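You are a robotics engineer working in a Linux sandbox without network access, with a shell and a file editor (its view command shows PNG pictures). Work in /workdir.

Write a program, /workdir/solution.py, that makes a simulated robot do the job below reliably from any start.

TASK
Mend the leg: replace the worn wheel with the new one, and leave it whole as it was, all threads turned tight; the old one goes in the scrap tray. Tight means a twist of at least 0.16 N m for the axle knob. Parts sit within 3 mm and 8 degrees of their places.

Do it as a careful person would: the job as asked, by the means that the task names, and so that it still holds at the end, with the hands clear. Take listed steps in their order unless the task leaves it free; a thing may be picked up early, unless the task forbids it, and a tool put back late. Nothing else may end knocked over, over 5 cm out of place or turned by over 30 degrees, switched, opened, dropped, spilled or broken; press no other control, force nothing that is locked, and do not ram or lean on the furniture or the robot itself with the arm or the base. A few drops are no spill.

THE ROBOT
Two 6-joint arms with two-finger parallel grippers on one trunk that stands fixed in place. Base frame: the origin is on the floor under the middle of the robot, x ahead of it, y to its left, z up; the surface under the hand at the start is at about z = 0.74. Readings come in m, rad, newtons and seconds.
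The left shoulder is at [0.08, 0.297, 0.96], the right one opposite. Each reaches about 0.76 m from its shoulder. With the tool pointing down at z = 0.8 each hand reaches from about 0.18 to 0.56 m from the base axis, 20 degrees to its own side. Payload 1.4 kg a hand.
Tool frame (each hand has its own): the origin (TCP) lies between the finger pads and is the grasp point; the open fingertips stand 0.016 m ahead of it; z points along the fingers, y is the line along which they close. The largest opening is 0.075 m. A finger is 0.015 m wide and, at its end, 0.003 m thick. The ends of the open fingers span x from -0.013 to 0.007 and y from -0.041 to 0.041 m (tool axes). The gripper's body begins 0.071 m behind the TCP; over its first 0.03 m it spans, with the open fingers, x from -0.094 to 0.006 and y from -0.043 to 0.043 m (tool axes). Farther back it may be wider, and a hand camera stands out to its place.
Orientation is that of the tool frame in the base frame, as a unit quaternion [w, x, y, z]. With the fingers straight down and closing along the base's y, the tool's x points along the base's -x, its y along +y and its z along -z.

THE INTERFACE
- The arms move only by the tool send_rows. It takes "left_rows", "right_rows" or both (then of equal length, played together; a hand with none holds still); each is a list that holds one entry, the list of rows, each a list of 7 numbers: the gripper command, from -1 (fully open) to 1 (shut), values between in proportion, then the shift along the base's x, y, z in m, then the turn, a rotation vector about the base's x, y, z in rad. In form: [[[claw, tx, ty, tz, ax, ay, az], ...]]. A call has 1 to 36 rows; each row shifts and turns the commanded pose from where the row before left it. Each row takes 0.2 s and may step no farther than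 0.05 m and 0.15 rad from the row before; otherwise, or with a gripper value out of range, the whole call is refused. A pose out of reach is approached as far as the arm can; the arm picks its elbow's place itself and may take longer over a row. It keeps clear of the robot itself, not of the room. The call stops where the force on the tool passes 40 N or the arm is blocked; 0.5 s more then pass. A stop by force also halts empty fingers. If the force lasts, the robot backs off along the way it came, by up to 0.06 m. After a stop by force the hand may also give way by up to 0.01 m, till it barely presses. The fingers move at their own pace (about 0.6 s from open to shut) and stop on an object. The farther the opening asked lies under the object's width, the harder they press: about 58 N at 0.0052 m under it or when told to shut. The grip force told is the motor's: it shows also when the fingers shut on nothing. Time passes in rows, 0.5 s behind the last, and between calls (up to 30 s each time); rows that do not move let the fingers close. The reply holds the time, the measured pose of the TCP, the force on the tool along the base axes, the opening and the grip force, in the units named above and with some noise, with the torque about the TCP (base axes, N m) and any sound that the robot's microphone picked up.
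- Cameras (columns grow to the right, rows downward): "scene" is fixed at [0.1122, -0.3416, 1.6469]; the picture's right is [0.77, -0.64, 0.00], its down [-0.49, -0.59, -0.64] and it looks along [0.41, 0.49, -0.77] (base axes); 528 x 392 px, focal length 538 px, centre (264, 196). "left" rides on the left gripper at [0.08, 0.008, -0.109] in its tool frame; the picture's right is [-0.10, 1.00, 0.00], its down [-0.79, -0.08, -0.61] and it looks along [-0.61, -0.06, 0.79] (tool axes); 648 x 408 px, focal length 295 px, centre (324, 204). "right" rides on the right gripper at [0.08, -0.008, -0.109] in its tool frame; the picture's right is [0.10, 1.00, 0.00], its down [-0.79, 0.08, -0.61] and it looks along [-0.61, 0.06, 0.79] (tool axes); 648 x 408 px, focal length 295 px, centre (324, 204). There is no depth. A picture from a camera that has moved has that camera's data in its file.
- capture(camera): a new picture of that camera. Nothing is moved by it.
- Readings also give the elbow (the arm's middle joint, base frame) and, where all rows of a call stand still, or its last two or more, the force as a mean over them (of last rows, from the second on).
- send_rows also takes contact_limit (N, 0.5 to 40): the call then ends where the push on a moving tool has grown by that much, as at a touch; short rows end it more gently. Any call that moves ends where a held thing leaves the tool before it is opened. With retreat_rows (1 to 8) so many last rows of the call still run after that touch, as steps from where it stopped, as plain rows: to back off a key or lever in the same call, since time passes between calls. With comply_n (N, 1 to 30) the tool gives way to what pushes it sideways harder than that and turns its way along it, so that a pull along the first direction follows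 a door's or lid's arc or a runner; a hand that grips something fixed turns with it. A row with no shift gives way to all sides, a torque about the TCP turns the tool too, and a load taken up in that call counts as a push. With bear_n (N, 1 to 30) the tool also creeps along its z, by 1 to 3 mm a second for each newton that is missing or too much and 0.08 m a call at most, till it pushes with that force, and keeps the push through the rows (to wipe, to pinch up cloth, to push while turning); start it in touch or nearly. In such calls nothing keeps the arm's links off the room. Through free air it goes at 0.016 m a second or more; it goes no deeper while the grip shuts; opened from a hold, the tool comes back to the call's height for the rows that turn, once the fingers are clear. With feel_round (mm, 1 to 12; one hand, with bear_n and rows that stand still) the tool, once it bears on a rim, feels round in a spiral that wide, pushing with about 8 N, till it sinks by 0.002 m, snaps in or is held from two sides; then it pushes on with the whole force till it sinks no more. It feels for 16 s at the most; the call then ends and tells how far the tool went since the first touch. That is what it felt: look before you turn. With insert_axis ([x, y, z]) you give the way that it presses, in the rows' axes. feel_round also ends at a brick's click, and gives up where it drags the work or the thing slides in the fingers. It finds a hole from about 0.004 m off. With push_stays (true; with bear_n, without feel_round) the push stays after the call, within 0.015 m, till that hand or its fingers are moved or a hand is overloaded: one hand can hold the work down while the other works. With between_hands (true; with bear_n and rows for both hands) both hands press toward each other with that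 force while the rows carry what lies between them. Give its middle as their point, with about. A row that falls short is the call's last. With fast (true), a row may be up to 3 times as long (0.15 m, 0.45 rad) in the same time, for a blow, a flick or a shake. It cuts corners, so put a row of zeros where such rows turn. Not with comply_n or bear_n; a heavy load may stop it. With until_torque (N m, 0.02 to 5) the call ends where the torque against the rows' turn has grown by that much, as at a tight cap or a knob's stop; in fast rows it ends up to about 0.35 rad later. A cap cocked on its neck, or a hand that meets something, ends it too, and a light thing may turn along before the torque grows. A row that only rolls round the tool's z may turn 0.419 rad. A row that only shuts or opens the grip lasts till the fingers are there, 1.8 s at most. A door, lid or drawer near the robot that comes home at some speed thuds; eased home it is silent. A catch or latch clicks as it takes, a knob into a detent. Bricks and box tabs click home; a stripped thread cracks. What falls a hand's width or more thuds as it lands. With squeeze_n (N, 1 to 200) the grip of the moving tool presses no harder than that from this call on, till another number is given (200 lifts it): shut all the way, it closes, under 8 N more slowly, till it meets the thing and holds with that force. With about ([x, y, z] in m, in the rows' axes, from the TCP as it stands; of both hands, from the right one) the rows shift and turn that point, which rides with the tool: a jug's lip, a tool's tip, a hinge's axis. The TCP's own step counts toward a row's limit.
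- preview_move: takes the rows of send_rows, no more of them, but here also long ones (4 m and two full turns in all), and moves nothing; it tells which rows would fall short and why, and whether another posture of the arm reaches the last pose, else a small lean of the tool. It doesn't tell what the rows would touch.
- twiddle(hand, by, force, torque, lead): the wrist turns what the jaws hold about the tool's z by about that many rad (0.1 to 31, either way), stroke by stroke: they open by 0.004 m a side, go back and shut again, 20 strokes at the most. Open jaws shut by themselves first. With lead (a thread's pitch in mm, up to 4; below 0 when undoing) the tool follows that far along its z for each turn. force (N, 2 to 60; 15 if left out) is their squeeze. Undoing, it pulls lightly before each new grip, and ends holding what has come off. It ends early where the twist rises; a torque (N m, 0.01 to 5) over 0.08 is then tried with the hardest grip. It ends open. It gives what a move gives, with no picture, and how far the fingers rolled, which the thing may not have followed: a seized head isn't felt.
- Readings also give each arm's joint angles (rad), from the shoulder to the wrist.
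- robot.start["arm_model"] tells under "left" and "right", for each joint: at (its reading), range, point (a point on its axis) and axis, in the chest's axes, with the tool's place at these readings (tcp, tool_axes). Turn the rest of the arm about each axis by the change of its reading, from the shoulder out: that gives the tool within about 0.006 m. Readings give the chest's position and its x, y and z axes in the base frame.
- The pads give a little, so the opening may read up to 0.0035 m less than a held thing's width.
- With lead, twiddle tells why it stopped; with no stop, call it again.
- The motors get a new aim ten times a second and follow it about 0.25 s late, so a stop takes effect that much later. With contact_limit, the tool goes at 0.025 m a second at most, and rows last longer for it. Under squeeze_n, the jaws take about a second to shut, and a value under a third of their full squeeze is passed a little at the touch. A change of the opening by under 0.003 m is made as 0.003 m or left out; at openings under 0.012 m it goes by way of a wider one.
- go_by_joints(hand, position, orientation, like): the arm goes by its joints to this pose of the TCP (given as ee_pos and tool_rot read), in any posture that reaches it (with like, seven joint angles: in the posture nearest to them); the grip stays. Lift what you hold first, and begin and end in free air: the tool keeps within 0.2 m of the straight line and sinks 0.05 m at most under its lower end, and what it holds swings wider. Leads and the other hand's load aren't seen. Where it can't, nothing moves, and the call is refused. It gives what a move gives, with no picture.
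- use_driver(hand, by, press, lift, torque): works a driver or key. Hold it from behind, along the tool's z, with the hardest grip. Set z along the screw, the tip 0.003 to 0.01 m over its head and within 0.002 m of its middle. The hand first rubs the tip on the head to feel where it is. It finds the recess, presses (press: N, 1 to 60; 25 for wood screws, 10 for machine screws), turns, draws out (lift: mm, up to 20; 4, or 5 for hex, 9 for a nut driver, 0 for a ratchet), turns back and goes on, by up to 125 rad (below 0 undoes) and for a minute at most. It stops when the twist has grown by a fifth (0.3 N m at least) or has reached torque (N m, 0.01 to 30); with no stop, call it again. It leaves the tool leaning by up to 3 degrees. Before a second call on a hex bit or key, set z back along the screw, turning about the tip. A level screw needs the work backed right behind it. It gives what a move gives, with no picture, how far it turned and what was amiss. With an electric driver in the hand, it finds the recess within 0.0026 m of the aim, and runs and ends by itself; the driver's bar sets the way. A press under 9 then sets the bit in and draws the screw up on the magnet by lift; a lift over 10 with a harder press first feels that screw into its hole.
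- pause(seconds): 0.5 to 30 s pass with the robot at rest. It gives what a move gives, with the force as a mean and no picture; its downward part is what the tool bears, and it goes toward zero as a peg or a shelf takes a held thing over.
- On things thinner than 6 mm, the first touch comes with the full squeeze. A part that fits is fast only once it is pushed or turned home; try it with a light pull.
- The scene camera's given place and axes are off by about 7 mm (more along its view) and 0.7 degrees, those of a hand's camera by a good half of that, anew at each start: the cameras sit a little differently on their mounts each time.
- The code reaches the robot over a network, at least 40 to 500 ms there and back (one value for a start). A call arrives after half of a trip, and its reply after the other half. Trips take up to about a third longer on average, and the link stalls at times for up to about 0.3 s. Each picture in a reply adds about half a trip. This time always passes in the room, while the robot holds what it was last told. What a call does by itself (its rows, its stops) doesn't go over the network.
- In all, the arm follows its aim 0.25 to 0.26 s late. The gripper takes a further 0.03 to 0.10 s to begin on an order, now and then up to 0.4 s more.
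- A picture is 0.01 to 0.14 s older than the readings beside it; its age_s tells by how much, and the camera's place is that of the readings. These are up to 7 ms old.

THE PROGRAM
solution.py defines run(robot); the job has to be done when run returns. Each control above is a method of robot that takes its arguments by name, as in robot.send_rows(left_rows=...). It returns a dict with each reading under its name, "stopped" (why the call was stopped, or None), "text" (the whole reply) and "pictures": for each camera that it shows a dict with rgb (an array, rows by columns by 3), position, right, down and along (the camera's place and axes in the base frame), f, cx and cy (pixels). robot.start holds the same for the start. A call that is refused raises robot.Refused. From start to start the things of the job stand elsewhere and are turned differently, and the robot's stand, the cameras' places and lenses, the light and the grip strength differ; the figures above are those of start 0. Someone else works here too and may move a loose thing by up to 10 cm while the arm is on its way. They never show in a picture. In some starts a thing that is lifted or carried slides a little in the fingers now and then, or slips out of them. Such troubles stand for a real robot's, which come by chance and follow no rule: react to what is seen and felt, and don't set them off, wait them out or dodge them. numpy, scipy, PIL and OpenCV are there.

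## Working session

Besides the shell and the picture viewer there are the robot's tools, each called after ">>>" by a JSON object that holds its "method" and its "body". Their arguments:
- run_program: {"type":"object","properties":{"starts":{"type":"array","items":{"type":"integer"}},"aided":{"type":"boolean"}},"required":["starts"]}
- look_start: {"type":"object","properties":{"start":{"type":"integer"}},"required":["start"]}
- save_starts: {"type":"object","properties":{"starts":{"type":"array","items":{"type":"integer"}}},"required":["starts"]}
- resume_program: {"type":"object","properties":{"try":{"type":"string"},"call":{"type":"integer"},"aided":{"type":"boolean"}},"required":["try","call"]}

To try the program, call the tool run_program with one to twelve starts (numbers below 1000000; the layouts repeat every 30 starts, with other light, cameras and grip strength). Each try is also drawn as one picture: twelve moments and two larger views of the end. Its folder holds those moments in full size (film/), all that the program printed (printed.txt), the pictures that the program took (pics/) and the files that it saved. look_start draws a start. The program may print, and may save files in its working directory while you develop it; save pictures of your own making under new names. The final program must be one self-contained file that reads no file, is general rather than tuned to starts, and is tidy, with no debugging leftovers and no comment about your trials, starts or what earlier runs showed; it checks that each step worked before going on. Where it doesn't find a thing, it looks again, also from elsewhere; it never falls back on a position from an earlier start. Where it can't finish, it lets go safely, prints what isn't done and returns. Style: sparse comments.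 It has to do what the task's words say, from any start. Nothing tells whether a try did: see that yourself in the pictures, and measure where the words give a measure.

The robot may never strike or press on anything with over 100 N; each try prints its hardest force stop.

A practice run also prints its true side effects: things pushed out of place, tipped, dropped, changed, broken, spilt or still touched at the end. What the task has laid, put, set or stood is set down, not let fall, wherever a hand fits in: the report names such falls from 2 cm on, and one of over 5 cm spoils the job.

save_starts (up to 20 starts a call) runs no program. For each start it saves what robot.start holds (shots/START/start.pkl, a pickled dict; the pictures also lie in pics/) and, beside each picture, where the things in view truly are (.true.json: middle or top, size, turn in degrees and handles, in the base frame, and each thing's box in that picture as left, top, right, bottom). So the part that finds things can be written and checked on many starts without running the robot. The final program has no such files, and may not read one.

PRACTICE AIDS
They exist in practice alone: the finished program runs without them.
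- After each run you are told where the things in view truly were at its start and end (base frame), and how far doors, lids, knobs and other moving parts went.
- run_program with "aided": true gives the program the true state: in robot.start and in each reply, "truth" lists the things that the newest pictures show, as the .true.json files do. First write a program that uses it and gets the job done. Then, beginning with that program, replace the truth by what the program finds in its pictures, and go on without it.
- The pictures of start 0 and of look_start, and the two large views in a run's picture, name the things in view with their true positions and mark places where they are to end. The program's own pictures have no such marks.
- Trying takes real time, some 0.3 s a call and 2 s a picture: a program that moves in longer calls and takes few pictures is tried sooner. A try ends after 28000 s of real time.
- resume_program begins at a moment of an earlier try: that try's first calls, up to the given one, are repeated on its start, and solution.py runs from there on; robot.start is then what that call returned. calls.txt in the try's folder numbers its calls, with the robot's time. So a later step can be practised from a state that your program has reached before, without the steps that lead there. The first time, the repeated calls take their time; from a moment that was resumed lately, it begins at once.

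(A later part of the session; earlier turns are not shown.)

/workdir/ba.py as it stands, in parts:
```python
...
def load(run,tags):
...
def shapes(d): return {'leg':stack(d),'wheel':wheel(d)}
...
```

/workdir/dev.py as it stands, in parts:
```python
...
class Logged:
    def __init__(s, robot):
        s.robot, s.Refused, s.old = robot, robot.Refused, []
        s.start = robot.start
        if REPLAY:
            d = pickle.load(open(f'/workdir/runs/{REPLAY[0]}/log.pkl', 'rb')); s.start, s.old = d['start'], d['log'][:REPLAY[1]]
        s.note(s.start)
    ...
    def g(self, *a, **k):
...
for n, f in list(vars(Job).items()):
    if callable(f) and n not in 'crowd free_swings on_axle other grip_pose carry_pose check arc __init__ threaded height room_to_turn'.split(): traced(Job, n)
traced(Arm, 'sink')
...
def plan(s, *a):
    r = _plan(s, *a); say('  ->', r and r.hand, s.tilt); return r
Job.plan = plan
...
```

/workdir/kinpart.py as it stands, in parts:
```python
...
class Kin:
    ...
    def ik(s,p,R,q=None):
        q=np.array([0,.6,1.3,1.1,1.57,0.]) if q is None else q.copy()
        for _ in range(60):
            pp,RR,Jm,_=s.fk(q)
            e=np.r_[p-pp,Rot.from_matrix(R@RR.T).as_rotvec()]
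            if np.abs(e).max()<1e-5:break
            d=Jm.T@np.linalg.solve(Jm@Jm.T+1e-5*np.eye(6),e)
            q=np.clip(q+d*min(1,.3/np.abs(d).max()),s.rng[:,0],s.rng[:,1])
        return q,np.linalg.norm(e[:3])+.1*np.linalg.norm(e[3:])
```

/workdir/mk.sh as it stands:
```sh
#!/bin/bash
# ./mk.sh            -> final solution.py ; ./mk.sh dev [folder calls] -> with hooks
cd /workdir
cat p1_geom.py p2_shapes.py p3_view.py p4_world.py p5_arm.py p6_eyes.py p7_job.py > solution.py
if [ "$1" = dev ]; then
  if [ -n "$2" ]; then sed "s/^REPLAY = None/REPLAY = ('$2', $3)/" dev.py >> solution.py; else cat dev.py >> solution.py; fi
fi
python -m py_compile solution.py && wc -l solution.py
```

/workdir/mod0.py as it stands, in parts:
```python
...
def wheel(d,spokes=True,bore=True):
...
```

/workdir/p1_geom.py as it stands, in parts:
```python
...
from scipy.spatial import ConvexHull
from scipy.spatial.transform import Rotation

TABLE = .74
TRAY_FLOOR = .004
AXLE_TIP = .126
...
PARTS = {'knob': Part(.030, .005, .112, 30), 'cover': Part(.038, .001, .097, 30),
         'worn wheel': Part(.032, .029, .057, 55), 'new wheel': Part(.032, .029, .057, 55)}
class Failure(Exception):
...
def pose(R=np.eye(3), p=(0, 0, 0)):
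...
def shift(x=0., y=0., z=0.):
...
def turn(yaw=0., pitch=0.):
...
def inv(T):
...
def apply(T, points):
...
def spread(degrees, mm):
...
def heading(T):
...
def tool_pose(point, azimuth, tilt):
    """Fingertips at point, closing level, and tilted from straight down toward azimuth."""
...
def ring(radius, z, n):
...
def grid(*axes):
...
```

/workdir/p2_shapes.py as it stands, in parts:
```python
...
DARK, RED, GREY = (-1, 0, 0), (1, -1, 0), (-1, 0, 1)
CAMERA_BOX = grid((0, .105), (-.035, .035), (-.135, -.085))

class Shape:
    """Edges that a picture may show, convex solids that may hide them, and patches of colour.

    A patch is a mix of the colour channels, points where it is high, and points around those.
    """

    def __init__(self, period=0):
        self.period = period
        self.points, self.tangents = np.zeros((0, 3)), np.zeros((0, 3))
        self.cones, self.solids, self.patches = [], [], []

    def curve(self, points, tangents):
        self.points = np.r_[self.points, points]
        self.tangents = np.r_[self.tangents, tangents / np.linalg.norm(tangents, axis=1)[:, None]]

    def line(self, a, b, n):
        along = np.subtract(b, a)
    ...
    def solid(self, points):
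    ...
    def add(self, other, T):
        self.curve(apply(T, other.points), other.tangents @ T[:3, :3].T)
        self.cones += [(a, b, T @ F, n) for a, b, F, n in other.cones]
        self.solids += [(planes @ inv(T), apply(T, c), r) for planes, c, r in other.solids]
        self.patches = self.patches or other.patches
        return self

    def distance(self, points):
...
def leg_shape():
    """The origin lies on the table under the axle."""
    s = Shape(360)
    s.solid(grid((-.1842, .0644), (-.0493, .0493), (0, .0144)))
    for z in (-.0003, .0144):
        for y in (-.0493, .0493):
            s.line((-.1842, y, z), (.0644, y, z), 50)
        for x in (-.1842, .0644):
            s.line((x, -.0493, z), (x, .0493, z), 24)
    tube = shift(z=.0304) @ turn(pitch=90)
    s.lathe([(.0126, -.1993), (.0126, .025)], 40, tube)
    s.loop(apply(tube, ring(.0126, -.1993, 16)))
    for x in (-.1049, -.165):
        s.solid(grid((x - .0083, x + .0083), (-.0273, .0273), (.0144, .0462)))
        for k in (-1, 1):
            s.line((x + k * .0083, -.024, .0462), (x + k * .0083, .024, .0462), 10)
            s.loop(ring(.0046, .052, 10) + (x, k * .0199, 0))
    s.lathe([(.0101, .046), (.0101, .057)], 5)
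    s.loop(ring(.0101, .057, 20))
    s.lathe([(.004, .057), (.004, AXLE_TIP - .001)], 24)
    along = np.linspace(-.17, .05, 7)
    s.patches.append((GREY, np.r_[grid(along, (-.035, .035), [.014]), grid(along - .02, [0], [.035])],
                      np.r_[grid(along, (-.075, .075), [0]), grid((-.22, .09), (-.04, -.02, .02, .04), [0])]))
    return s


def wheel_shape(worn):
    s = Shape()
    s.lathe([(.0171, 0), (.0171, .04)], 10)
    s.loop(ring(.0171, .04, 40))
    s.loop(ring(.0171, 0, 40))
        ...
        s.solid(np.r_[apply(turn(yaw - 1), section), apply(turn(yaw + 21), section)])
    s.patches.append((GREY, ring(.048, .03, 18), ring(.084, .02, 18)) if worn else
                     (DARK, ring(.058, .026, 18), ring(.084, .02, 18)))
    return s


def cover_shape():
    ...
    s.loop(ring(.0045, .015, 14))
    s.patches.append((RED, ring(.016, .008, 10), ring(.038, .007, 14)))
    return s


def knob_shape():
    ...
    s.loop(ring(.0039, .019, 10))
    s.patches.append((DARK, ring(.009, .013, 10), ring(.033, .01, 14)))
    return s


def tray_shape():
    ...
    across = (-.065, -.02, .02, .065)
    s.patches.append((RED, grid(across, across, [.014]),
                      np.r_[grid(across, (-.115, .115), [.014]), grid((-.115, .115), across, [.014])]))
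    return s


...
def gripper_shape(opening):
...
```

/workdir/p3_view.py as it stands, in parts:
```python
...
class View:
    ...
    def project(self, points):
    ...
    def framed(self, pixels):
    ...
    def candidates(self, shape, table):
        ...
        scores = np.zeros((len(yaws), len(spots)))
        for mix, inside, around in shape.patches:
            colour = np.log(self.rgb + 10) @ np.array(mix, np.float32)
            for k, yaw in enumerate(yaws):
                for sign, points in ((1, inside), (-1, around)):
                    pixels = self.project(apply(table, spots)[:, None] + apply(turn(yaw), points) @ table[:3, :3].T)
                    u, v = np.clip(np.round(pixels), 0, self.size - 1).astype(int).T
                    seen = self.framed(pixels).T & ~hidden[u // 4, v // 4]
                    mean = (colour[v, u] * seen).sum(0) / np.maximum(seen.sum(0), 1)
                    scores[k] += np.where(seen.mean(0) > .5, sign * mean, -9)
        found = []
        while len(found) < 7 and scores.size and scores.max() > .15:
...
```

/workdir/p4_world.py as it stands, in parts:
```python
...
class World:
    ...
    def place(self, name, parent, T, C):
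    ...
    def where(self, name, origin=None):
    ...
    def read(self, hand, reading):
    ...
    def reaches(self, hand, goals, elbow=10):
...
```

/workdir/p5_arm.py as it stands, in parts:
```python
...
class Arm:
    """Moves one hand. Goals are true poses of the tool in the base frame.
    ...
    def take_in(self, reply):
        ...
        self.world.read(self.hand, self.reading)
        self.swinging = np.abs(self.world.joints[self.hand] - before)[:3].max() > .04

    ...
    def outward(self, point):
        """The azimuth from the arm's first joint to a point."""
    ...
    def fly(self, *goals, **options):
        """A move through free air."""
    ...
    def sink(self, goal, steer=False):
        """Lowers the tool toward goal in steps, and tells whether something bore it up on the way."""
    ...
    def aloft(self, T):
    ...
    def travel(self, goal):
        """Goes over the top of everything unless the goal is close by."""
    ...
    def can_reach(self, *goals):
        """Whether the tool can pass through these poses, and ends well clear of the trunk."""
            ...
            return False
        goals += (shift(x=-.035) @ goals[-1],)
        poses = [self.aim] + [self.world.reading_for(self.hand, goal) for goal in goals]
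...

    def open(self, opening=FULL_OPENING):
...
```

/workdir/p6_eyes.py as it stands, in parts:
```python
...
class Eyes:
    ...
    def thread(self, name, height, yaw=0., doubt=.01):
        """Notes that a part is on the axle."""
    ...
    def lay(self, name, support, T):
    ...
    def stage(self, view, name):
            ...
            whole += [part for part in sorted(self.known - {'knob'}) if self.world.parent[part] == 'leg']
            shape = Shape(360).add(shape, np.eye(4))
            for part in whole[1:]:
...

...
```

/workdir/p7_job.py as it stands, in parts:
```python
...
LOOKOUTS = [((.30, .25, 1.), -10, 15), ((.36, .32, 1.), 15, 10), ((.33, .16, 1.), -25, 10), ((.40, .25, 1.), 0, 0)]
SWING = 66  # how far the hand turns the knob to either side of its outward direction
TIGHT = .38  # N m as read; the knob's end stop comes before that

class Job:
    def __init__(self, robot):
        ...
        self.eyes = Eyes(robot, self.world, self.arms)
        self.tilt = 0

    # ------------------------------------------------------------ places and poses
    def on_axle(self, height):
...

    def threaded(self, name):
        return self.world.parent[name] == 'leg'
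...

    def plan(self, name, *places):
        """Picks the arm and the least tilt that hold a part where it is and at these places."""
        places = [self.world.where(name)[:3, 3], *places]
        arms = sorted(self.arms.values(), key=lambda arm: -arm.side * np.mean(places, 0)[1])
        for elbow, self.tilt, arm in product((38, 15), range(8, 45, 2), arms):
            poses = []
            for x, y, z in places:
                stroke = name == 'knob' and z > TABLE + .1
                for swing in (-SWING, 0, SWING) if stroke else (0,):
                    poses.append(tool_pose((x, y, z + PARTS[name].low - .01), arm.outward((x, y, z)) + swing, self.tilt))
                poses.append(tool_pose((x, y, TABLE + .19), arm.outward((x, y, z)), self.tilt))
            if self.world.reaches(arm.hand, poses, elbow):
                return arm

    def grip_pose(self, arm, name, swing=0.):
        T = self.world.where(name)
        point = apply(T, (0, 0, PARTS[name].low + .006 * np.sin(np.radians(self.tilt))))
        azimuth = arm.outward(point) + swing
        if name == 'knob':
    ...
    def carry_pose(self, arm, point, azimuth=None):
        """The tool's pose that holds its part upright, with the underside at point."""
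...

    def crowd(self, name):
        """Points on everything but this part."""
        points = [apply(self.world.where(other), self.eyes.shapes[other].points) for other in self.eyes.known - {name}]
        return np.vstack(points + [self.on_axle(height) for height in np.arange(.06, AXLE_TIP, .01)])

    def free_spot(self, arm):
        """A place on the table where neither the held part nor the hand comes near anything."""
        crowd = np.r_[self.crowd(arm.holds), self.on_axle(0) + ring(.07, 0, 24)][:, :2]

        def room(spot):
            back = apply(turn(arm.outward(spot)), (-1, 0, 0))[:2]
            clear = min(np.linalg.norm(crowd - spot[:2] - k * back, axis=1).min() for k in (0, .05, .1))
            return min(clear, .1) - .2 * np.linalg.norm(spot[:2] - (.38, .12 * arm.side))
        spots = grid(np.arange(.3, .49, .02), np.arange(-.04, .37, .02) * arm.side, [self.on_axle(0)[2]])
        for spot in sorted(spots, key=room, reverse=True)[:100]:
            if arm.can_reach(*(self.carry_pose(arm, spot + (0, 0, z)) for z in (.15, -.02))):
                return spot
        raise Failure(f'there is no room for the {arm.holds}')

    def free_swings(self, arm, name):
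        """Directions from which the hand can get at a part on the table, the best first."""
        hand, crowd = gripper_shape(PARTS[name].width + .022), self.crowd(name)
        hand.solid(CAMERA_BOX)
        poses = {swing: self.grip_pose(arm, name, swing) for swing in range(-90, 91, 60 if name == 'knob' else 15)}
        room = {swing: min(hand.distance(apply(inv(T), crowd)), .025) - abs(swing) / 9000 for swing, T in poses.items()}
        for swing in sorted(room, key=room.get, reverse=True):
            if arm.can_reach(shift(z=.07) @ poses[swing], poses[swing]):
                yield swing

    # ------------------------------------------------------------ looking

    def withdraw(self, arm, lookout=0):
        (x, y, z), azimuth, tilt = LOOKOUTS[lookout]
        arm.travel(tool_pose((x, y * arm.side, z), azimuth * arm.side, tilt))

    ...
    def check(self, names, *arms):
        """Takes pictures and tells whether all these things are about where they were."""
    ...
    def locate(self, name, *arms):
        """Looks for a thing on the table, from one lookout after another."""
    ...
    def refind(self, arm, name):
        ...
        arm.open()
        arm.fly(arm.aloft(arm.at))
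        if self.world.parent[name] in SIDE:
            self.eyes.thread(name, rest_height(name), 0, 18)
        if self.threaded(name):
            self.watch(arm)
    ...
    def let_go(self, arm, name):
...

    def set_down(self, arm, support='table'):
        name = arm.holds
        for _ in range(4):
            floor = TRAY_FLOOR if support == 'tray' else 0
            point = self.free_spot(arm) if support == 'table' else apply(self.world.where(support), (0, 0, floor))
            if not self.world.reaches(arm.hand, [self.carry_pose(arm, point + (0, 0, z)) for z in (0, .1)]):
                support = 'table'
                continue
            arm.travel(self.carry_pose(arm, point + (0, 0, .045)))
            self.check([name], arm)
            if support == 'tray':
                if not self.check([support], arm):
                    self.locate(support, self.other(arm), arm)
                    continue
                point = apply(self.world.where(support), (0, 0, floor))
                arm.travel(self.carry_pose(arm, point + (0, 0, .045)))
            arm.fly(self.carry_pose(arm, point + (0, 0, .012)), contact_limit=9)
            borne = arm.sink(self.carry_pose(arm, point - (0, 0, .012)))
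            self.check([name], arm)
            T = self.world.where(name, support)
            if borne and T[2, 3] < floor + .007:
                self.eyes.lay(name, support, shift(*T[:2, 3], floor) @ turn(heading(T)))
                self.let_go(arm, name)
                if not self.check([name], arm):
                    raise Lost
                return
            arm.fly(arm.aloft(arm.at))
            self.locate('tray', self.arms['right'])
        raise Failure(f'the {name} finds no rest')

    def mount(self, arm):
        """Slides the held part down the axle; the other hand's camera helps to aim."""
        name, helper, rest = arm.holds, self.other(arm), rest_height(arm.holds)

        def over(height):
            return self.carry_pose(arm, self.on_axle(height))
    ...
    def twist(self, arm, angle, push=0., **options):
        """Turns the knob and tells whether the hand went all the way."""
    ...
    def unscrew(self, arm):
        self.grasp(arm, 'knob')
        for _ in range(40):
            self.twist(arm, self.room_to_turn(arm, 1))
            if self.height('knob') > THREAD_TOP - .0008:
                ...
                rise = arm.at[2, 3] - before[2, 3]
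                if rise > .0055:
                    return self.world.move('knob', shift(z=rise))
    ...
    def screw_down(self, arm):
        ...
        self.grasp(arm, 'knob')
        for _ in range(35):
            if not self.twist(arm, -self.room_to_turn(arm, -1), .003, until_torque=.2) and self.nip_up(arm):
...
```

```bash
cd /workdir; cat > ed.py <<'E'
def sub(f,a,b):
    f='/workdir/'+f;s=open(f).read(); assert s.count(a)==1,(f,a,s.count(a)); open(f,'w').write(s.replace(a,b))
def between(f,a,b,new):
    f='/workdir/'+f;s=open(f).read(); assert s.count(a)==1,(f,a,s.count(a)); i=s.index(a); j=s.index(b,i+1) if b else len(s); open(f,'w').write(s[:i]+new+s[j:])
E
python - <<'E'
from ed import *
J='p7_job.py'
sub(J,"SWING = 66  # how far the hand turns the knob to either side of its outward direction\n","")
sub(J,"        self.tilt = 0\n","        self.tilt = self.swing = 0\n")
between(J,"    def plan(self","    def grip_pose",'''    def plan(self, name, *places):
        """Picks the arm and the least tilt that hold a part where it is and at these places.

        `swing` is how far the hand may turn the knob to either side of its outward direction.
        """
        places = [self.world.where(name)[:3, 3], *places]
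        arms = sorted(self.arms.values(), key=lambda arm: -arm.side * np.mean(places, 0)[1])
        for elbow, self.swing, steepest in ((42, 66, 18), (42, 36, 44), (15, 36, 44)):
            for self.tilt, arm in product(range(8, steepest + 1, 2), arms):
                poses = []
                for x, y, z in places:
                    azimuth, stroke = arm.outward((x, y, z)), self.swing * (name == 'knob' and z > TABLE + .1)
                    poses += [tool_pose((x, y, z + PARTS[name].low - .01), azimuth + k * stroke, self.tilt) for k in (-1, 1)]
                    poses.append(tool_pose((x, y, TABLE + .19), azimuth, self.tilt))
                if self.world.reaches(arm.hand, poses, elbow):
                    return arm

''')
between(J,"    def crowd(self","    # ------------------------------------------------------------ looking",'''    def crowd(self, name):
        """Points on everything but this part, and on the room that belongs to the wheel."""
        points = [apply(self.world.where(other), self.eyes.shapes[other].points) for other in self.eyes.known - {name}]
        return np.vstack(points + [self.on_axle(height) for height in np.arange(.06, AXLE_TIP, .01)])

    def clearance(self, name, poses):
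        """How far the open hand keeps from the other things as it comes down to each pose."""
        hand = gripper_shape(PARTS[name].width + .022)
        hand.solid(CAMERA_BOX)
        crowd = np.vstack([self.crowd(name) - (0, 0, depth) for depth in (0, .03, .06)])
        return np.array([hand.distance(apply(inv(T), crowd)) for T in poses])

    def free_spot(self, arm, shunned):
        """A place on the table where neither the held part nor the hand comes near anything."""
        name = arm.holds
        spots = grid(np.arange(.28, .49, .02), np.arange(-.04, .37, .02) * arm.side, [self.on_axle(0)[2]])
        crowd = np.vstack([self.crowd(name), self.on_axle(0) + ring(.065, 0, 24), *shunned])
        beside = cdist(spots[:, :2], crowd[:, :2]).min(1) - self.eyes.shapes[name].points[:, 0].max()
        room = np.minimum(beside - .02, self.clearance(name, [self.carry_pose(arm, spot) for spot in spots]))
        merits = np.minimum(room, .04) - .08 * np.linalg.norm(spots[:, :2] - (.38, .1 * arm.side), axis=1)
        for i in np.argsort(-merits):
            if room[i] > .005 and arm.can_reach(*(self.carry_pose(arm, spots[i] + (0, 0, z)) for z in (.15, -.02))):
                return spots[i]
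        raise Failure(f'there is no room for the {name}')

    def free_swings(self, arm, name):
        """Directions from which the hand can get at a part on the table, the best first."""
        swings = np.arange(-90, 91, 60 if name == 'knob' else 15)
        poses = [self.grip_pose(arm, name, swing) for swing in swings]
        for i in np.argsort(np.abs(swings) / 9000 - np.minimum(self.clearance(name, poses), .025)):
            if arm.can_reach(shift(z=.07) @ poses[i], poses[i]):
                yield swings[i]

''')
sub(J,'''"""Points on everything but this part, and on the room that belongs to the wheel."""''','''"""Points on everything but this part."""''')
sub(J,"swings = np.arange(-90, 91, 60 if name == 'knob' else 15)","swings = np.arange(-60, 61, 60) if name == 'knob' else np.arange(-90, 91, 15)")
sub(J,"""        name = arm.holds
        for _ in range(4):
            floor""","""        name, shunned = arm.holds, []
        for _ in range(5):
            floor""")
sub(J,"self.free_spot(arm) if","self.free_spot(arm, shunned) if")
sub(J,"""            arm.fly(arm.aloft(arm.at))
            self.locate('tray', self.arms['right'])
""","""            arm.fly(arm.aloft(arm.at))
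            shunned.append(point)
            self.locate('tray', self.arms['right'])
""")
s=open('/workdir/'+J).read().replace('SWING','self.swing');open('/workdir/'+J,'w').write(s)
sub(J,"""        for _ in range(40):
            self.twist(arm, self""","""        for _ in range(60):
            self.twist(arm, self""")
sub(J,"for _ in range(35):","for _ in range(55):")
sub(J,"rise > .0055","rise > .0035")
sub('p5_arm.py',"shift(x=-.035)","shift(x=-.02)")
sub('p1_geom.py',"from scipy.spatial.transform","from scipy.spatial.distance import cdist\nfrom scipy.spatial.transform")
sub('dev.py',"'crowd free_swings","'crowd clearance free_swings")
sub('dev.py',"r and r.hand, s.tilt)","r and r.hand, s.tilt, s.swing)")
E
./mk.sh dev; cat > sn.py <<'E'
import glob,json
W=J.world;E=J.eyes;A=J.arms
Arm.can_reach=lambda s,*g: s.world.reaches(s.hand,g) and g[-1][0,3]>.295
for s in range(30):
    t={k['name']:k for f in glob.glob(f'/workdir/shots/{s}/pics/*.true.json') for k in (lambda d:d if isinstance(d,list) else d['things'])(json.load(open(f)))}
    c=lambda n:(t[n].get('centre') or t[n].get('middle'))[:2]
    if 'scrap tray' not in t or 'new wheel' not in t: print(s,'missing');continue
    yaw=lambda n:t[n].get('yaw',t[n].get('turn'))
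    E.lay('leg','table',shift(*c('axle knob'))@turn(yaw('clamped rollator leg')));E.lay('tray','table',shift(*c('scrap tray'))@turn(yaw('scrap tray')));E.lay('new wheel','table',shift(*c('new wheel')))
    E.known|={'leg','tray','new wheel'}
    for n in('worn wheel','cover','knob'):E.thread(n,PARTS[n].seat)
    o=[s];t0=time.time()
    for n in('knob','cover'):
        arm=J.plan(n);G=J.grip_pose(arm,n);W.place(n,arm.hand,inv(G)@W.where(n),spread(1,1));arm.holds=n
        p=J.free_spot(arm,[]);cl=J.clearance(n,[J.carry_pose(arm,p)])[0];arm.holds=None;E.lay(n,'table',shift(*p[:2]));o+=[arm.hand[0],J.tilt,J.swing,np.round(p[:2],2).tolist(),round(cl*1e3)]
    for n,p in(('worn wheel',W.where('tray')[:3,3]),('new wheel',J.on_axle(.057)),('cover',J.on_axle(.097)),('knob',J.on_axle(.12))):
        a=J.plan(n,p);o+=['|',a and a.hand[0],J.tilt]
        if a and n!='worn wheel': sw=next(J.free_swings(a,n),None);o+=[sw,round(1e3*J.clearance(n,[J.grip_pose(a,n,sw)])[0])]
    print(*o,round(time.time()-t0,1))
E
python off.py 014_start12 0 sn.py
```

```text
1415 solution.py
calls 0 pics 0 misses 0
0 l 16 66 [0.32, 0.14] 41 l 16 66 [0.3, 0.0] 51 | r 28 | l 22 0 62 | l 16 0 51 | l 16 0 25 1.7
1 missing
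2 r 16 66 [0.32, -0.14] 41 r 16 66 [0.3, 0.04] 39 | r 16 | l 22 0 61 | r 16 0 39 | r 16 0 31 1.6
3 r 10 66 [0.3, -0.18] 35 r 10 66 [0.3, -0.3] 38 | r 10 | l 12 0 105 | r 10 0 38 | r 10 0 41 1.3
4 r 8 66 [0.3, -0.26] 45 r 8 66 [0.3, -0.36] 42 | r 8 | l 18 0 76 | r 8 0 42 | r 8 0 50 1.3
5 r 18 66 [0.3, -0.1] 45 r 18 66 [0.3, 0.02] 40 | r 18 | l 24 0 52 | r 18 0 40 | r 18 0 31 1.7
6 r 8 66 [0.44, -0.26] 33 r 8 66 [0.3, -0.24] 22 | r 8 | l 16 0 96 | r 8 -15 30 | r 8 0 35 1.3
7 r 8 66 [0.3, 0.02] 42 r 8 66 [0.32, -0.3] 50 | r 8 | l 28 0 84 | r 8 0 50 | r 8 0 37 1.4
8 r 8 66 [0.36, -0.22] 46 r 8 66 [0.36, -0.32] 47 | r 16 | l 14 0 73 | r 8 0 47 | r 8 0 50 1.3
9 r 8 66 [0.32, -0.32] 44 r 8 66 [0.48, -0.36] 39 | r 8 | l 36 0 115 | r 8 0 39 | r 8 0 36 1.5
10 r 10 66 [0.3, 0.02] 45 r 10 66 [0.3, -0.16] 34 | r 10 | l 26 0 69 | r 10 0 34 | r 10 0 47 1.5
11 l 8 66 [0.38, 0.28] 43 l 8 66 [0.3, -0.04] 32 | r 22 | l 14 0 70 | l 8 0 32 | l 8 0 42 1.5
12 l 26 36 [0.38, 0.1] 49 l 26 36 [0.3, 0.04] 49 | r 30 | l 26 0 74 | l 26 0 49 | l 26 0 41 2.2
13 r 12 66 [0.3, -0.16] 46 r 12 66 [0.3, -0.02] 52 | r 22 | l 32 0 45 | r 12 0 52 | r 12 0 24 1.6
14 r 14 66 [0.3, -0.14] 48 r 14 66 [0.3, -0.24] 46 | r 14 | l 20 0 87 | r 14 0 46 | r 14 0 36 1.5
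15 r 16 66 [0.3, 0.02] 43 r 16 66 [0.3, -0.1] 30 | r 16 | l 24 0 60 | r 16 0 30 | r 16 0 49 1.6
16 r 8 66 [0.44, -0.28] 37 r 8 66 [0.46, -0.12] 19 | r 8 | l 8 0 74 | r 8 30 22 | r 8 0 35 1.2
17 r 18 66 [0.32, -0.14] 49 r 18 66 [0.38, -0.24] 45 | r 18 | l 26 0 77 | r 18 0 45 | r 18 0 35 1.5
18 l 22 36 [0.32, 0.1] 47 l 22 36 [0.34, 0.0] 44 | r 34 | l 22 0 68 | l 22 0 44 | l 22 0 40 1.9
19 r 8 66 [0.32, -0.26] 41 r 8 66 [0.3, -0.36] 48 | r 8 | l 20 0 80 | r 8 0 48 | r 8 0 47 1.3
20 r 10 66 [0.3, -0.18] 45 r 10 66 [0.3, -0.0] 53 | r 12 | l 30 0 76 | r 10 0 53 | r 10 0 23 1.4
21 r 14 66 [0.3, -0.14] 39 r 14 66 [0.3, -0.04] 46 | r 14 | l 36 0 72 | r 14 0 46 | r 14 0 26 1.5
22 r 8 66 [0.3, -0.04] 45 r 8 66 [0.36, -0.32] 55 | r 14 | l 34 0 81 | r 8 0 55 | r 8 0 45 1.4
23 l 8 66 [0.3, -0.04] 35 l 8 66 [0.32, 0.34] 40 | r 22 | l 8 0 69 | l 8 0 40 | l 8 0 33 1.4
24 r 8 66 [0.32, -0.04] 44 r 8 66 [0.3, -0.3] 42 | r 10 | l 38 0 70 | r 8 0 42 | r 8 0 48 1.4
25 missing
26 l 14 66 [0.3, 0.14] 40 l 14 66 [0.3, 0.02] 54 | r 32 | l 18 0 62 | l 14 0 54 | l 14 0 26 1.5
27 r 8 66 [0.34, -0.24] 45 r 8 66 [0.34, -0.34] 44 | r 8 | l 20 0 52 | r 8 0 44 | r 8 0 50 1.3
28 r 18 66 [0.32, -0.12] 42 r 18 66 [0.32, -0.22] 46 | r 18 | l 28 0 99 | r 18 0 46 | r 18 0 28 1.6
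29 l 22 36 [0.3, 0.06] 40 l 22 36 [0.36, -0.02] 38 | r 34 | l 22 0 82 | l 22 0 38 | l 22 0 36 2.1
```

```bash
cd /workdir; python - <<'E'
from ed import *
sub('p7_job.py',"""        points = [apply(self.world.where(other), self.eyes.shapes[other].points) for other in self.eyes.known - {name}]
        return np.vstack(points + [self.on_axle(height) for height in np.arange(.06, AXLE_TIP, .01)])
""","""        points = [self.on_axle(height) for height in np.arange(.06, AXLE_TIP, .01)]
        for other in self.eyes.known - {name}:
            shape = self.eyes.shapes[other]
            points.append(apply(self.world.where(other), np.r_[shape.points, shape.patch.inside]))
        return np.vstack(points)
""")
S='p2_shapes.py'
sub(S,"CAMERA_BOX =","# `mix` weighs the colour channels; it is high at the points inside and low at those around.\nPatch = namedtuple('Patch', 'mix inside around')\nCAMERA_BOX =")
sub(S,'''    """Edges that a picture may show, convex solids that may hide them, and patches of colour.

    A patch is a mix of the colour channels, points where it is high, and points around those.
    """

    def __init__(self, period=0):
        self.period = period
''','''    """Edges that a picture may show, convex solids that may hide them, and a patch of colour."""

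    def __init__(self, period=0, patch=None):
        self.period, self.patch = period, patch
''')
sub(S,"self.cones, self.solids, self.patches = [], [], []","self.cones, self.solids = [], []")
sub(S,"        self.patches = self.patches or other.patches\n","")
sub(S,"""    s.patches.append((GREY, np.r_[grid(along, (-.035, .035), [.014]), grid(along - .02, [0], [.035])],
                      np.r_[grid(along, (-.075, .075), [0]), grid((-.22, .09), (-.04, -.02, .02, .04), [0])]))
""","""    s.patch = Patch(GREY, np.r_[grid(along, (-.035, .035), [.014]), grid(along - .02, [0], [.035])],
                    np.r_[grid(along, (-.075, .075), [0]), grid((-.22, .09), (-.04, -.02, .02, .04), [0])])
""")
sub(S,"""    s.patches.append((GREY, ring(.048, .03, 18), ring(.084, .02, 18)) if worn else
                     (DARK, ring(.058, .026, 18), ring(.084, .02, 18)))
""","""    s.patch = Patch(*(GREY, ring(.048, .03, 18)) if worn else (DARK, ring(.058, .026, 18)), ring(.084, .02, 18))
""")
sub(S,"s.patches.append((RED, ring(.016, .008, 10), ring(.038, .007, 14)))","s.patch = Patch(RED, ring(.016, .008, 10), ring(.038, .007, 14))")
sub(S,"s.patches.append((DARK, ring(.009, .013, 10), ring(.033, .01, 14)))","s.patch = Patch(DARK, ring(.009, .013, 10), ring(.033, .01, 14))")
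sub(S,"""    s.patches.append((RED, grid(across, across, [.014]),
                      np.r_[grid(across, (-.115, .115), [.014]), grid((-.115, .115), across, [.014])]))
""","""    s.patch = Patch(RED, grid(across, across, [.014]),
                    np.r_[grid(across, (-.115, .115), [.014]), grid((-.115, .115), across, [.014])])
""")
sub('p3_view.py',"""        for mix, inside, around in shape.patches:
            colour = np.log(self.rgb + 10) @ np.array(mix, np.float32)
            for k, yaw in enumerate(yaws):
                for sign, points in ((1, inside), (-1, around)):
                    pixels = self.project(apply(table, spots)[:, None] + apply(turn(yaw), points) @ table[:3, :3].T)
                    u, v = np.clip(np.round(pixels), 0, self.size - 1).astype(int).T
                    seen = self.framed(pixels).T & ~hidden[u // 4, v // 4]
                    mean = (colour[v, u] * seen).sum(0) / np.maximum(seen.sum(0), 1)
                    scores[k] += np.where(seen.mean(0) > .5, sign * mean, -9)
""","""        colour = np.log(self.rgb + 10) @ np.array(shape.patch.mix, np.float32)
        for k, yaw in enumerate(yaws):
            for sign, points in ((1, shape.patch.inside), (-1, shape.patch.around)):
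                pixels = self.project(apply(table, spots)[:, None] + apply(turn(yaw), points) @ table[:3, :3].T)
                u, v = np.clip(np.round(pixels), 0, self.size - 1).astype(int).T
                seen = self.framed(pixels).T & ~hidden[u // 4, v // 4]
                mean = (colour[v, u] * seen).sum(0) / np.maximum(seen.sum(0), 1)
                scores[k] += np.where(seen.mean(0) > .5, sign * mean, -9)
""")
sub('p6_eyes.py',"Shape(360).add(shape, np.eye(4))","Shape(shape.period, shape.patch).add(shape, np.eye(4))")
E
./mk.sh dev; python off.py 014_start12 0 sn.py | grep -E "^(4|6|9|16) "
```

```text
1414 solution.py
4 r 8 66 [0.3, -0.26] 45 r 8 66 [0.3, -0.36] 42 | r 8 | l 18 0 76 | r 8 0 42 | r 8 0 50 1.3
6 r 8 66 [0.3, -0.24] 26 r 8 66 [0.3, -0.34] 24 | r 8 | l 16 0 96 | r 8 0 24 | r 8 0 33 1.3
9 r 8 66 [0.32, -0.32] 44 r 8 66 [0.3, -0.1] 5 | r 8 | l 36 0 115 | r 8 15 14 | r 8 0 36 1.5
16 r 8 66 [0.46, -0.12] 22 r 8 66 [0.3, -0.34] 17 | r 8 | l 8 0 74 | r 8 15 25 | r 8 60 25 1.2
```

```bash
cd /workdir; python - <<'E'
from ed import *
J='p7_job.py'
between(J,"    def free_spot(self","    def free_swings",'''    def free_spot(self, arm, shunned):
        """A place on the table, and an azimuth, at which neither the held part nor the hand comes near anything."""
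        name, table = arm.holds, self.on_axle(0)[2]
        options = grid(np.arange(.28, .49, .02), np.arange(-.1, .37, .02) * arm.side, [table], (-30, 0, 30))
        crowd = np.vstack([self.crowd(name), self.on_axle(0) + ring(.065, 0, 24), *shunned])
        beside = cdist(options[:, :2], crowd[:, :2]).min(1) - self.eyes.shapes[name].points[:, 0].max() - .02
        spots, swings, beside = options[beside > 0, :3], options[beside > 0, 3], beside[beside > 0]
        azimuths = [arm.outward(spot) + swing for spot, swing in zip(spots, swings)]
        poses = [self.carry_pose(arm, spot, azimuth) for spot, azimuth in zip(spots, azimuths)]
        room = np.minimum(beside, self.clearance(name, poses))
        detour = np.linalg.norm(spots[:, :2] - (.38, .1 * arm.side), axis=1) + np.abs(swings) / 600
        for i in np.argsort(.08 * detour - np.minimum(room, .04)):
            if room[i] > 0 and arm.can_reach(shift(z=.15) @ poses[i], shift(z=-.02) @ poses[i]):
                return spots[i], azimuths[i]
        raise Failure(f'there is no room for the {name}')

''')
between(J,"    def set_down(self","    def mount",'''    def set_down(self, arm, support='table'):
        name, shunned = arm.holds, []

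        def over(height):
            return self.carry_pose(arm, point + (0, 0, height), azimuth)
        for _ in range(5):
            floor = TRAY_FLOOR if support == 'tray' else 0
            point, azimuth = (self.in_tray(), None) if floor else self.free_spot(arm, shunned)
            if not self.world.reaches(arm.hand, [over(0), over(.1)]):
                support = 'table'
                continue
            arm.travel(over(.045))
            self.check([name], arm)
            if support == 'tray':
                if not self.check([support], arm):
                    self.locate(support, self.other(arm), arm)
                    continue
                point = self.in_tray()
                arm.travel(over(.045))
            arm.fly(over(.012), contact_limit=9)
            borne = arm.sink(over(-.012))
            self.check([name], arm)
            T = self.world.where(name, support)
            if borne and T[2, 3] < floor + .007:
                self.eyes.lay(name, support, shift(*T[:2, 3], floor) @ turn(heading(T)))
                self.let_go(arm, name)
                if not self.check([name], arm):
                    raise Lost
                return
            arm.fly(arm.aloft(arm.at))
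            shunned.append(point)
            self.locate('tray', self.arms['right'])
        raise Failure(f'the {name} finds no rest')

''')
sub(J,"    def threaded(self","""    def in_tray(self):
        return apply(self.world.where('tray'), (0, 0, TRAY_FLOOR))

    def threaded(self""")
sub('dev.py',"'crowd clearance","'in_tray crowd clearance")
E
./mk.sh dev; sed -i 's/p=J.free_spot(arm,\[\]);cl=J.clearance(n,\[J.carry_pose(arm,p)\])/p,az=J.free_spot(arm,[]);o+=[round(az-arm.outward(p))];cl=J.clearance(n,[J.carry_pose(arm,p,az)])/' sn.py; python off.py 014_start12 0 sn.py | grep -E "^(0|4|6|9|16|20) "
```

```text
1423 solution.py
0 0 l 16 66 [0.32, 0.14] 41 0 l 16 66 [0.3, 0.0] 51 | r 28 | l 22 0 62 | l 16 0 51 | l 16 0 25 3.0
4 0 r 8 66 [0.3, -0.26] 45 0 r 8 66 [0.3, 0.1] 44 | r 8 | l 18 0 76 | r 12 0 43 | r 8 0 51 1.4
6 -30 r 8 66 [0.3, -0.2] 33 30 r 8 66 [0.3, -0.36] 38 | r 8 | l 16 0 96 | r 8 0 25 | r 8 0 23 1.0
9 0 r 8 66 [0.32, -0.32] 44 -30 r 8 66 [0.3, 0.1] 38 | r 8 | l 36 0 80 | r 12 0 30 | r 8 0 36 1.5
16 30 r 8 66 [0.48, -0.1] 30 -30 r 8 66 [0.3, -0.18] 12 | r 8 | l 8 0 74 | r 8 -30 12 | r 12 60 32 1.0
20 0 r 10 66 [0.3, -0.18] 45 0 r 10 66 [0.3, -0.0] 53 | r 12 | l 30 0 76 | r 10 0 53 | r 10 0 23 2.4
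```

>>> {"method": "run_program", "body": {"starts": [9,12,16,6,7,8,10,11,13,14,15,17], "aided": true}}

```text
start 9: the program ran to its end; ended at 824 s after 504 calls; force stops 0; side effects: none; picture: runs/018_start9/film.png
truly, at the start (base frame, m): clamped rollator leg middle [0.405, -0.097, 0.803], turned -69.0 degrees; new wheel middle [0.495, 0.189, 0.76], turned -109.0 degrees; hub cover middle [0.429, -0.16, 0.844], turned -69.0 degrees; axle knob middle [0.429, -0.16, 0.862], turned -69.0 degrees; worn wheel middle [0.429, -0.16, 0.817], turned -69.0 degrees; leg scrap top [0.487, -0.364, 0.744], turned -102.0 degrees; scrap tray middle [0.487, -0.364, 0.754], turned -102.0 degrees
truly, at the end (base frame, m): clamped rollator leg middle [0.405, -0.097, 0.803], turned -69.0 degrees; new wheel middle [0.429, -0.16, 0.817], turned -147.0 degrees; hub cover middle [0.429, -0.16, 0.844], turned -69.0 degrees; axle knob middle [0.429, -0.16, 0.862], turned -42.0 degrees; worn wheel middle [0.483, -0.363, 0.764], turned -99.0 degrees; leg scrap top [0.487, -0.364, 0.744], turned -102.0 degrees; scrap tray middle [0.487, -0.364, 0.754], turned -102.0 degrees
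calls 504 pics 92 misses 6

start 12: the program ran to its end; ended at 1010 s after 764 calls; force stops 0; side effects: none; picture: runs/018_start12/film.png
truly, at the start (base frame, m): clamped rollator leg middle [0.516, 0.083, 0.803], turned -89.0 degrees; new wheel middle [0.475, 0.323, 0.76], turned -98.0 degrees; hub cover middle [0.517, 0.015, 0.844], turned -89.0 degrees; axle knob middle [0.517, 0.015, 0.862], turned -89.0 degrees; worn wheel middle [0.517, 0.015, 0.817], turned -89.0 degrees; leg scrap top [0.511, -0.21, 0.744], turned -91.0 degrees; scrap tray middle [0.511, -0.21, 0.754], turned -91.0 degrees
truly, at the end (base frame, m): clamped rollator leg middle [0.516, 0.083, 0.803], turned -89.0 degrees; new wheel middle [0.517, 0.015, 0.817], turned -138.0 degrees; hub cover middle [0.517, 0.015, 0.844], turned -92.0 degrees; axle knob middle [0.517, 0.015, 0.862], turned -92.0 degrees; worn wheel middle [0.51, -0.212, 0.764], turned -112.0 degrees; leg scrap top [0.511, -0.209, 0.744], turned -91.0 degrees; scrap tray middle [0.511, -0.209, 0.754], turned -91.0 degrees
calls 764 pics 146 misses 3

start 16: the program ran to its end; ended at 734 s after 490 calls; force stops 0; side effects: none; picture: runs/018_start16/film.png
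truly, at the start (base frame, m): clamped rollator leg middle [0.359, 0.016, 0.803], turned -115.0 degrees; new wheel middle [0.435, 0.275, 0.76], turned -80.0 degrees; hub cover middle [0.331, -0.045, 0.844], turned -115.0 degrees; axle knob middle [0.331, -0.045, 0.862], turned -115.0 degrees; worn wheel middle [0.331, -0.045, 0.817], turned -115.0 degrees; leg scrap top [0.433, -0.274, 0.744], turned -80.0 degrees; scrap tray middle [0.433, -0.274, 0.754], turned -80.0 degrees; rollator leg leaflet middle [0.693, -0.028, 0.873], turned -88.0 degrees
truly, at the end (base frame, m): clamped rollator leg middle [0.359, 0.016, 0.803], turned -115.0 degrees; new wheel middle [0.332, -0.045, 0.817], turned -129.0 degrees; hub cover middle [0.331, -0.045, 0.844], turned -99.0 degrees; axle knob middle [0.331, -0.045, 0.862], turned -136.0 degrees; worn wheel middle [0.429, -0.274, 0.764], turned -155.0 degrees; leg scrap top [0.433, -0.274, 0.744], turned -80.0 degrees; scrap tray middle [0.433, -0.274, 0.754], turned -80.0 degrees
calls 490 pics 92 misses 3

start 6: the program ran to its end; ended at 740 s after 517 calls; force stops 0; side effects: none; picture: runs/018_start6/film.png
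truly, at the start (base frame, m): clamped rollator leg middle [0.346, -0.003, 0.803], turned -48.0 degrees; new wheel middle [0.406, 0.263, 0.76], turned -94.0 degrees; hub cover middle [0.392, -0.053, 0.844], turned -48.0 degrees; axle knob middle [0.392, -0.053, 0.862], turned -48.0 degrees; worn wheel middle [0.392, -0.053, 0.817], turned -48.0 degrees; leg scrap top [0.452, -0.257, 0.744], turned -99.0 degrees; scrap tray middle [0.452, -0.257, 0.754], turned -99.0 degrees
truly, at the end (base frame, m): clamped rollator leg middle [0.346, -0.003, 0.803], turned -48.0 degrees; new wheel middle [0.392, -0.054, 0.817], turned -134.0 degrees; hub cover middle [0.392, -0.053, 0.844], turned -45.0 degrees; axle knob middle [0.392, -0.053, 0.862], turned -25.0 degrees; worn wheel middle [0.45, -0.257, 0.764], turned -79.0 degrees; leg scrap top [0.452, -0.257, 0.744], turned -99.0 degrees; scrap tray middle [0.452, -0.257, 0.754], turned -99.0 degrees
calls 517 pics 92 misses 8

start 7: the program ran to its end; ended at 806 s after 475 calls; force stops 0; side effects: none; picture: runs/018_start7/film.png
truly, at the start (base frame, m): clamped rollator leg middle [0.445, -0.073, 0.803], turned -131.0 degrees; new wheel middle [0.515, 0.168, 0.76], turned -108.0 degrees; hub cover middle [0.4, -0.124, 0.844], turned -131.0 degrees; axle knob middle [0.4, -0.124, 0.862], turned -131.0 degrees; worn wheel middle [0.4, -0.124, 0.817], turned -131.0 degrees; leg scrap top [0.491, -0.348, 0.744], turned -88.0 degrees; scrap tray middle [0.491, -0.348, 0.754], turned -88.0 degrees
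truly, at the end (base frame, m): clamped rollator leg middle [0.445, -0.073, 0.803], turned -131.0 degrees; new wheel middle [0.401, -0.124, 0.817], turned -144.0 degrees; hub cover middle [0.401, -0.124, 0.844], turned -131.0 degrees; axle knob middle [0.401, -0.124, 0.862], turned -152.0 degrees; worn wheel middle [0.488, -0.348, 0.764], turned -165.0 degrees; leg scrap top [0.491, -0.348, 0.744], turned -88.0 degrees; scrap tray middle [0.491, -0.348, 0.754], turned -88.0 degrees
calls 475 pics 92 misses 6

start 8: the program ran to its end; ended at 377 s after 268 calls; force stops 0; side effects: none; picture: runs/018_start8/film.png
truly, at the start (base frame, m): clamped rollator leg middle [0.444, 0.026, 0.803], turned -122.0 degrees; new wheel middle [0.522, 0.278, 0.76], turned -105.0 degrees; hub cover middle [0.408, -0.031, 0.844], turned -122.0 degrees; axle knob middle [0.408, -0.031, 0.862], turned -122.0 degrees; worn wheel middle [0.408, -0.031, 0.817], turned -122.0 degrees; leg scrap top [0.543, -0.269, 0.744], turned -91.0 degrees; scrap tray middle [0.543, -0.269, 0.754], turned -91.0 degrees
truly, at the end (base frame, m): clamped rollator leg middle [0.445, 0.024, 0.803], turned -120.0 degrees; axle spacer middle [0.411, -0.034, 0.791], turned -120.0 degrees; new wheel middle [0.522, 0.278, 0.76], turned -105.0 degrees; hub cover middle [0.358, -0.32, 0.747], turned -161.0 degrees; axle knob middle [0.362, -0.222, 0.749], turned -164.0 degrees; worn wheel middle [0.281, 0.073, 0.76], turned -98.0 degrees; leg scrap top [0.543, -0.269, 0.744], turned -91.0 degrees; scrap tray middle [0.543, -0.269, 0.754], turned -91.0 degrees
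Stopped: the worn wheel finds no rest. Not done: put the worn wheel in the scrap tray, put the new wheel on, put the cover back, screw the knob on tight.
calls 268 pics 58 misses 11

start 10: the program ran to its end; ended at 1020 s after 518 calls; force stops 0; side effects: none; picture: runs/018_start10/film.png
truly, at the start (base frame, m): clamped rollator leg middle [0.454, 0.007, 0.803], turned -93.0 degrees; new wheel middle [0.484, 0.269, 0.76], turned -67.0 degrees; hub cover middle [0.451, -0.06, 0.844], turned -93.0 degrees; axle knob middle [0.451, -0.06, 0.862], turned -93.0 degrees; worn wheel middle [0.451, -0.06, 0.817], turned -93.0 degrees; leg scrap top [0.475, -0.265, 0.744], turned -66.0 degrees; scrap tray middle [0.475, -0.265, 0.754], turned -66.0 degrees
truly, at the end (base frame, m): clamped rollator leg middle [0.454, 0.007, 0.803], turned -93.0 degrees; new wheel middle [0.451, -0.06, 0.817], turned -108.0 degrees; hub cover middle [0.451, -0.06, 0.844], turned -93.0 degrees; axle knob middle [0.451, -0.06, 0.862], turned -84.0 degrees; worn wheel middle [0.473, -0.266, 0.764], turned -119.0 degrees; leg scrap top [0.475, -0.265, 0.744], turned -66.0 degrees; scrap tray middle [0.475, -0.265, 0.754], turned -66.0 degrees
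calls 518 pics 98 misses 6

start 11: the program ran to its end; ended at 961 s after 547 calls; force stops 0; side effects: none; picture: runs/018_start11/film.png
truly, at the start (base frame, m): clamped rollator leg middle [0.447, 0.14, 0.803], turned -143.0 degrees; new wheel middle [0.534, 0.364, 0.76], turned -100.0 degrees; hub cover middle [0.393, 0.099, 0.844], turned -143.0 degrees; axle knob middle [0.393, 0.099, 0.862], turned -143.0 degrees; worn wheel middle [0.393, 0.099, 0.817], turned -143.0 degrees; leg scrap top [0.521, -0.169, 0.744], turned -79.0 degrees; scrap tray middle [0.521, -0.169, 0.754], turned -79.0 degrees
truly, at the end (base frame, m): clamped rollator leg middle [0.447, 0.14, 0.803], turned -143.0 degrees; new wheel middle [0.394, 0.099, 0.817], turned -144.0 degrees; hub cover middle [0.394, 0.099, 0.844], turned -140.0 degrees; axle knob middle [0.393, 0.099, 0.862], turned -143.0 degrees; worn wheel middle [0.515, -0.174, 0.764], turned 176.0 degrees; leg scrap top [0.521, -0.169, 0.744], turned -79.0 degrees; scrap tray middle [0.521, -0.169, 0.754], turned -79.0 degrees
calls 547 pics 105 misses 8

start 13: the program ran to its end; ended at 888 s after 550 calls; force stops 0; side effects: none; picture: runs/018_start13/film.png
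truly, at the start (base frame, m): clamped rollator leg middle [0.477, -0.015, 0.803], turned -89.0 degrees; new wheel middle [0.565, 0.211, 0.76], turned -81.0 degrees; hub cover middle [0.478, -0.083, 0.844], turned -89.0 degrees; axle knob middle [0.478, -0.083, 0.862], turned -89.0 degrees; worn wheel middle [0.478, -0.083, 0.817], turned -89.0 degrees; leg scrap top [0.573, -0.305, 0.744], turned -74.0 degrees; scrap tray middle [0.573, -0.305, 0.754], turned -74.0 degrees
truly, at the end (base frame, m): clamped rollator leg middle [0.477, -0.015, 0.803], turned -89.0 degrees; new wheel middle [0.478, -0.083, 0.817], turned -137.0 degrees; hub cover middle [0.478, -0.082, 0.844], turned -84.0 degrees; axle knob middle [0.478, -0.083, 0.862], turned -89.0 degrees; worn wheel middle [0.566, -0.306, 0.764], turned -116.0 degrees; leg scrap top [0.573, -0.305, 0.744], turned -74.0 degrees; scrap tray middle [0.573, -0.305, 0.754], turned -74.0 degrees
calls 550 pics 107 misses 7

start 14: the program ran to its end; ended at 923 s after 511 calls; force stops 0; side effects: none; picture: runs/018_start14/film.png
truly, at the start (base frame, m): clamped rollator leg middle [0.413, 0.03, 0.803], turned -53.0 degrees; new wheel middle [0.494, 0.284, 0.76], turned -97.0 degrees; hub cover middle [0.454, -0.024, 0.844], turned -53.0 degrees; axle knob middle [0.454, -0.024, 0.862], turned -53.0 degrees; worn wheel middle [0.454, -0.024, 0.817], turned -53.0 degrees; leg scrap top [0.47, -0.257, 0.744], turned -83.0 degrees; scrap tray middle [0.47, -0.257, 0.754], turned -83.0 degrees
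truly, at the end (base frame, m): clamped rollator leg middle [0.413, 0.03, 0.803], turned -53.0 degrees; new wheel middle [0.454, -0.024, 0.817], turned -133.0 degrees; hub cover middle [0.454, -0.024, 0.844], turned -54.0 degrees; axle knob middle [0.454, -0.024, 0.862], turned -27.0 degrees; worn wheel middle [0.468, -0.258, 0.764], turned -82.0 degrees; leg scrap top [0.47, -0.257, 0.744], turned -83.0 degrees; scrap tray middle [0.47, -0.257, 0.754], turned -83.0 degrees
calls 511 pics 93 misses 7

start 15: the program ran to its end; ended at 801 s after 496 calls; force stops 0; side effects: none; picture: runs/018_start15/film.png
truly, at the start (base frame, m): clamped rollator leg middle [0.479, 0.032, 0.803], turned -99.0 degrees; new wheel middle [0.444, 0.255, 0.76], turned -91.0 degrees; hub cover middle [0.469, -0.034, 0.844], turned -99.0 degrees; axle knob middle [0.469, -0.034, 0.862], turned -99.0 degrees; worn wheel middle [0.469, -0.034, 0.817], turned -99.0 degrees; leg scrap top [0.42, -0.231, 0.744], turned -101.0 degrees; scrap tray middle [0.42, -0.231, 0.754], turned -101.0 degrees
truly, at the end (base frame, m): clamped rollator leg middle [0.479, 0.032, 0.803], turned -99.0 degrees; new wheel middle [0.469, -0.034, 0.817], turned -123.0 degrees; hub cover middle [0.469, -0.034, 0.844], turned -100.0 degrees; axle knob middle [0.469, -0.034, 0.862], turned -88.0 degrees; worn wheel middle [0.418, -0.234, 0.764], turned -121.0 degrees; leg scrap top [0.42, -0.231, 0.744], turned -101.0 degrees; scrap tray middle [0.42, -0.231, 0.754], turned -101.0 degrees
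calls 496 pics 92 misses 3

start 17: the program ran to its end; ended at 473 s after 291 calls; force stops 0; side effects: none; picture: runs/018_start17/film.png
truly, at the start (base frame, m): clamped rollator leg middle [0.509, 0.023, 0.803], turned -118.0 degrees; new wheel middle [0.551, 0.274, 0.76], turned -79.0 degrees; hub cover middle [0.477, -0.037, 0.844], turned -118.0 degrees; axle knob middle [0.477, -0.037, 0.862], turned -118.0 degrees; worn wheel middle [0.477, -0.037, 0.817], turned -118.0 degrees; leg scrap top [0.552, -0.253, 0.744], turned -100.0 degrees; scrap tray middle [0.552, -0.253, 0.754], turned -100.0 degrees
truly, at the end (base frame, m): clamped rollator leg middle [0.509, 0.023, 0.803], turned -118.0 degrees; axle spacer middle [0.477, -0.036, 0.791], turned -118.0 degrees; new wheel middle [0.526, 0.159, 0.778], turned -94.0 degrees; hub cover middle [0.289, -0.002, 0.747], turned -96.0 degrees; axle knob middle [0.328, -0.14, 0.749], turned -147.0 degrees; worn wheel middle [0.547, -0.253, 0.764], turned -150.0 degrees; leg scrap top [0.552, -0.253, 0.744], turned -100.0 degrees; scrap tray middle [0.552, -0.253, 0.754], turned -100.0 degrees
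Stopped: the leg is not to be seen. Not done: put the new wheel on, put the cover back, screw the knob on tight.
calls 291 pics 60 misses 20
```

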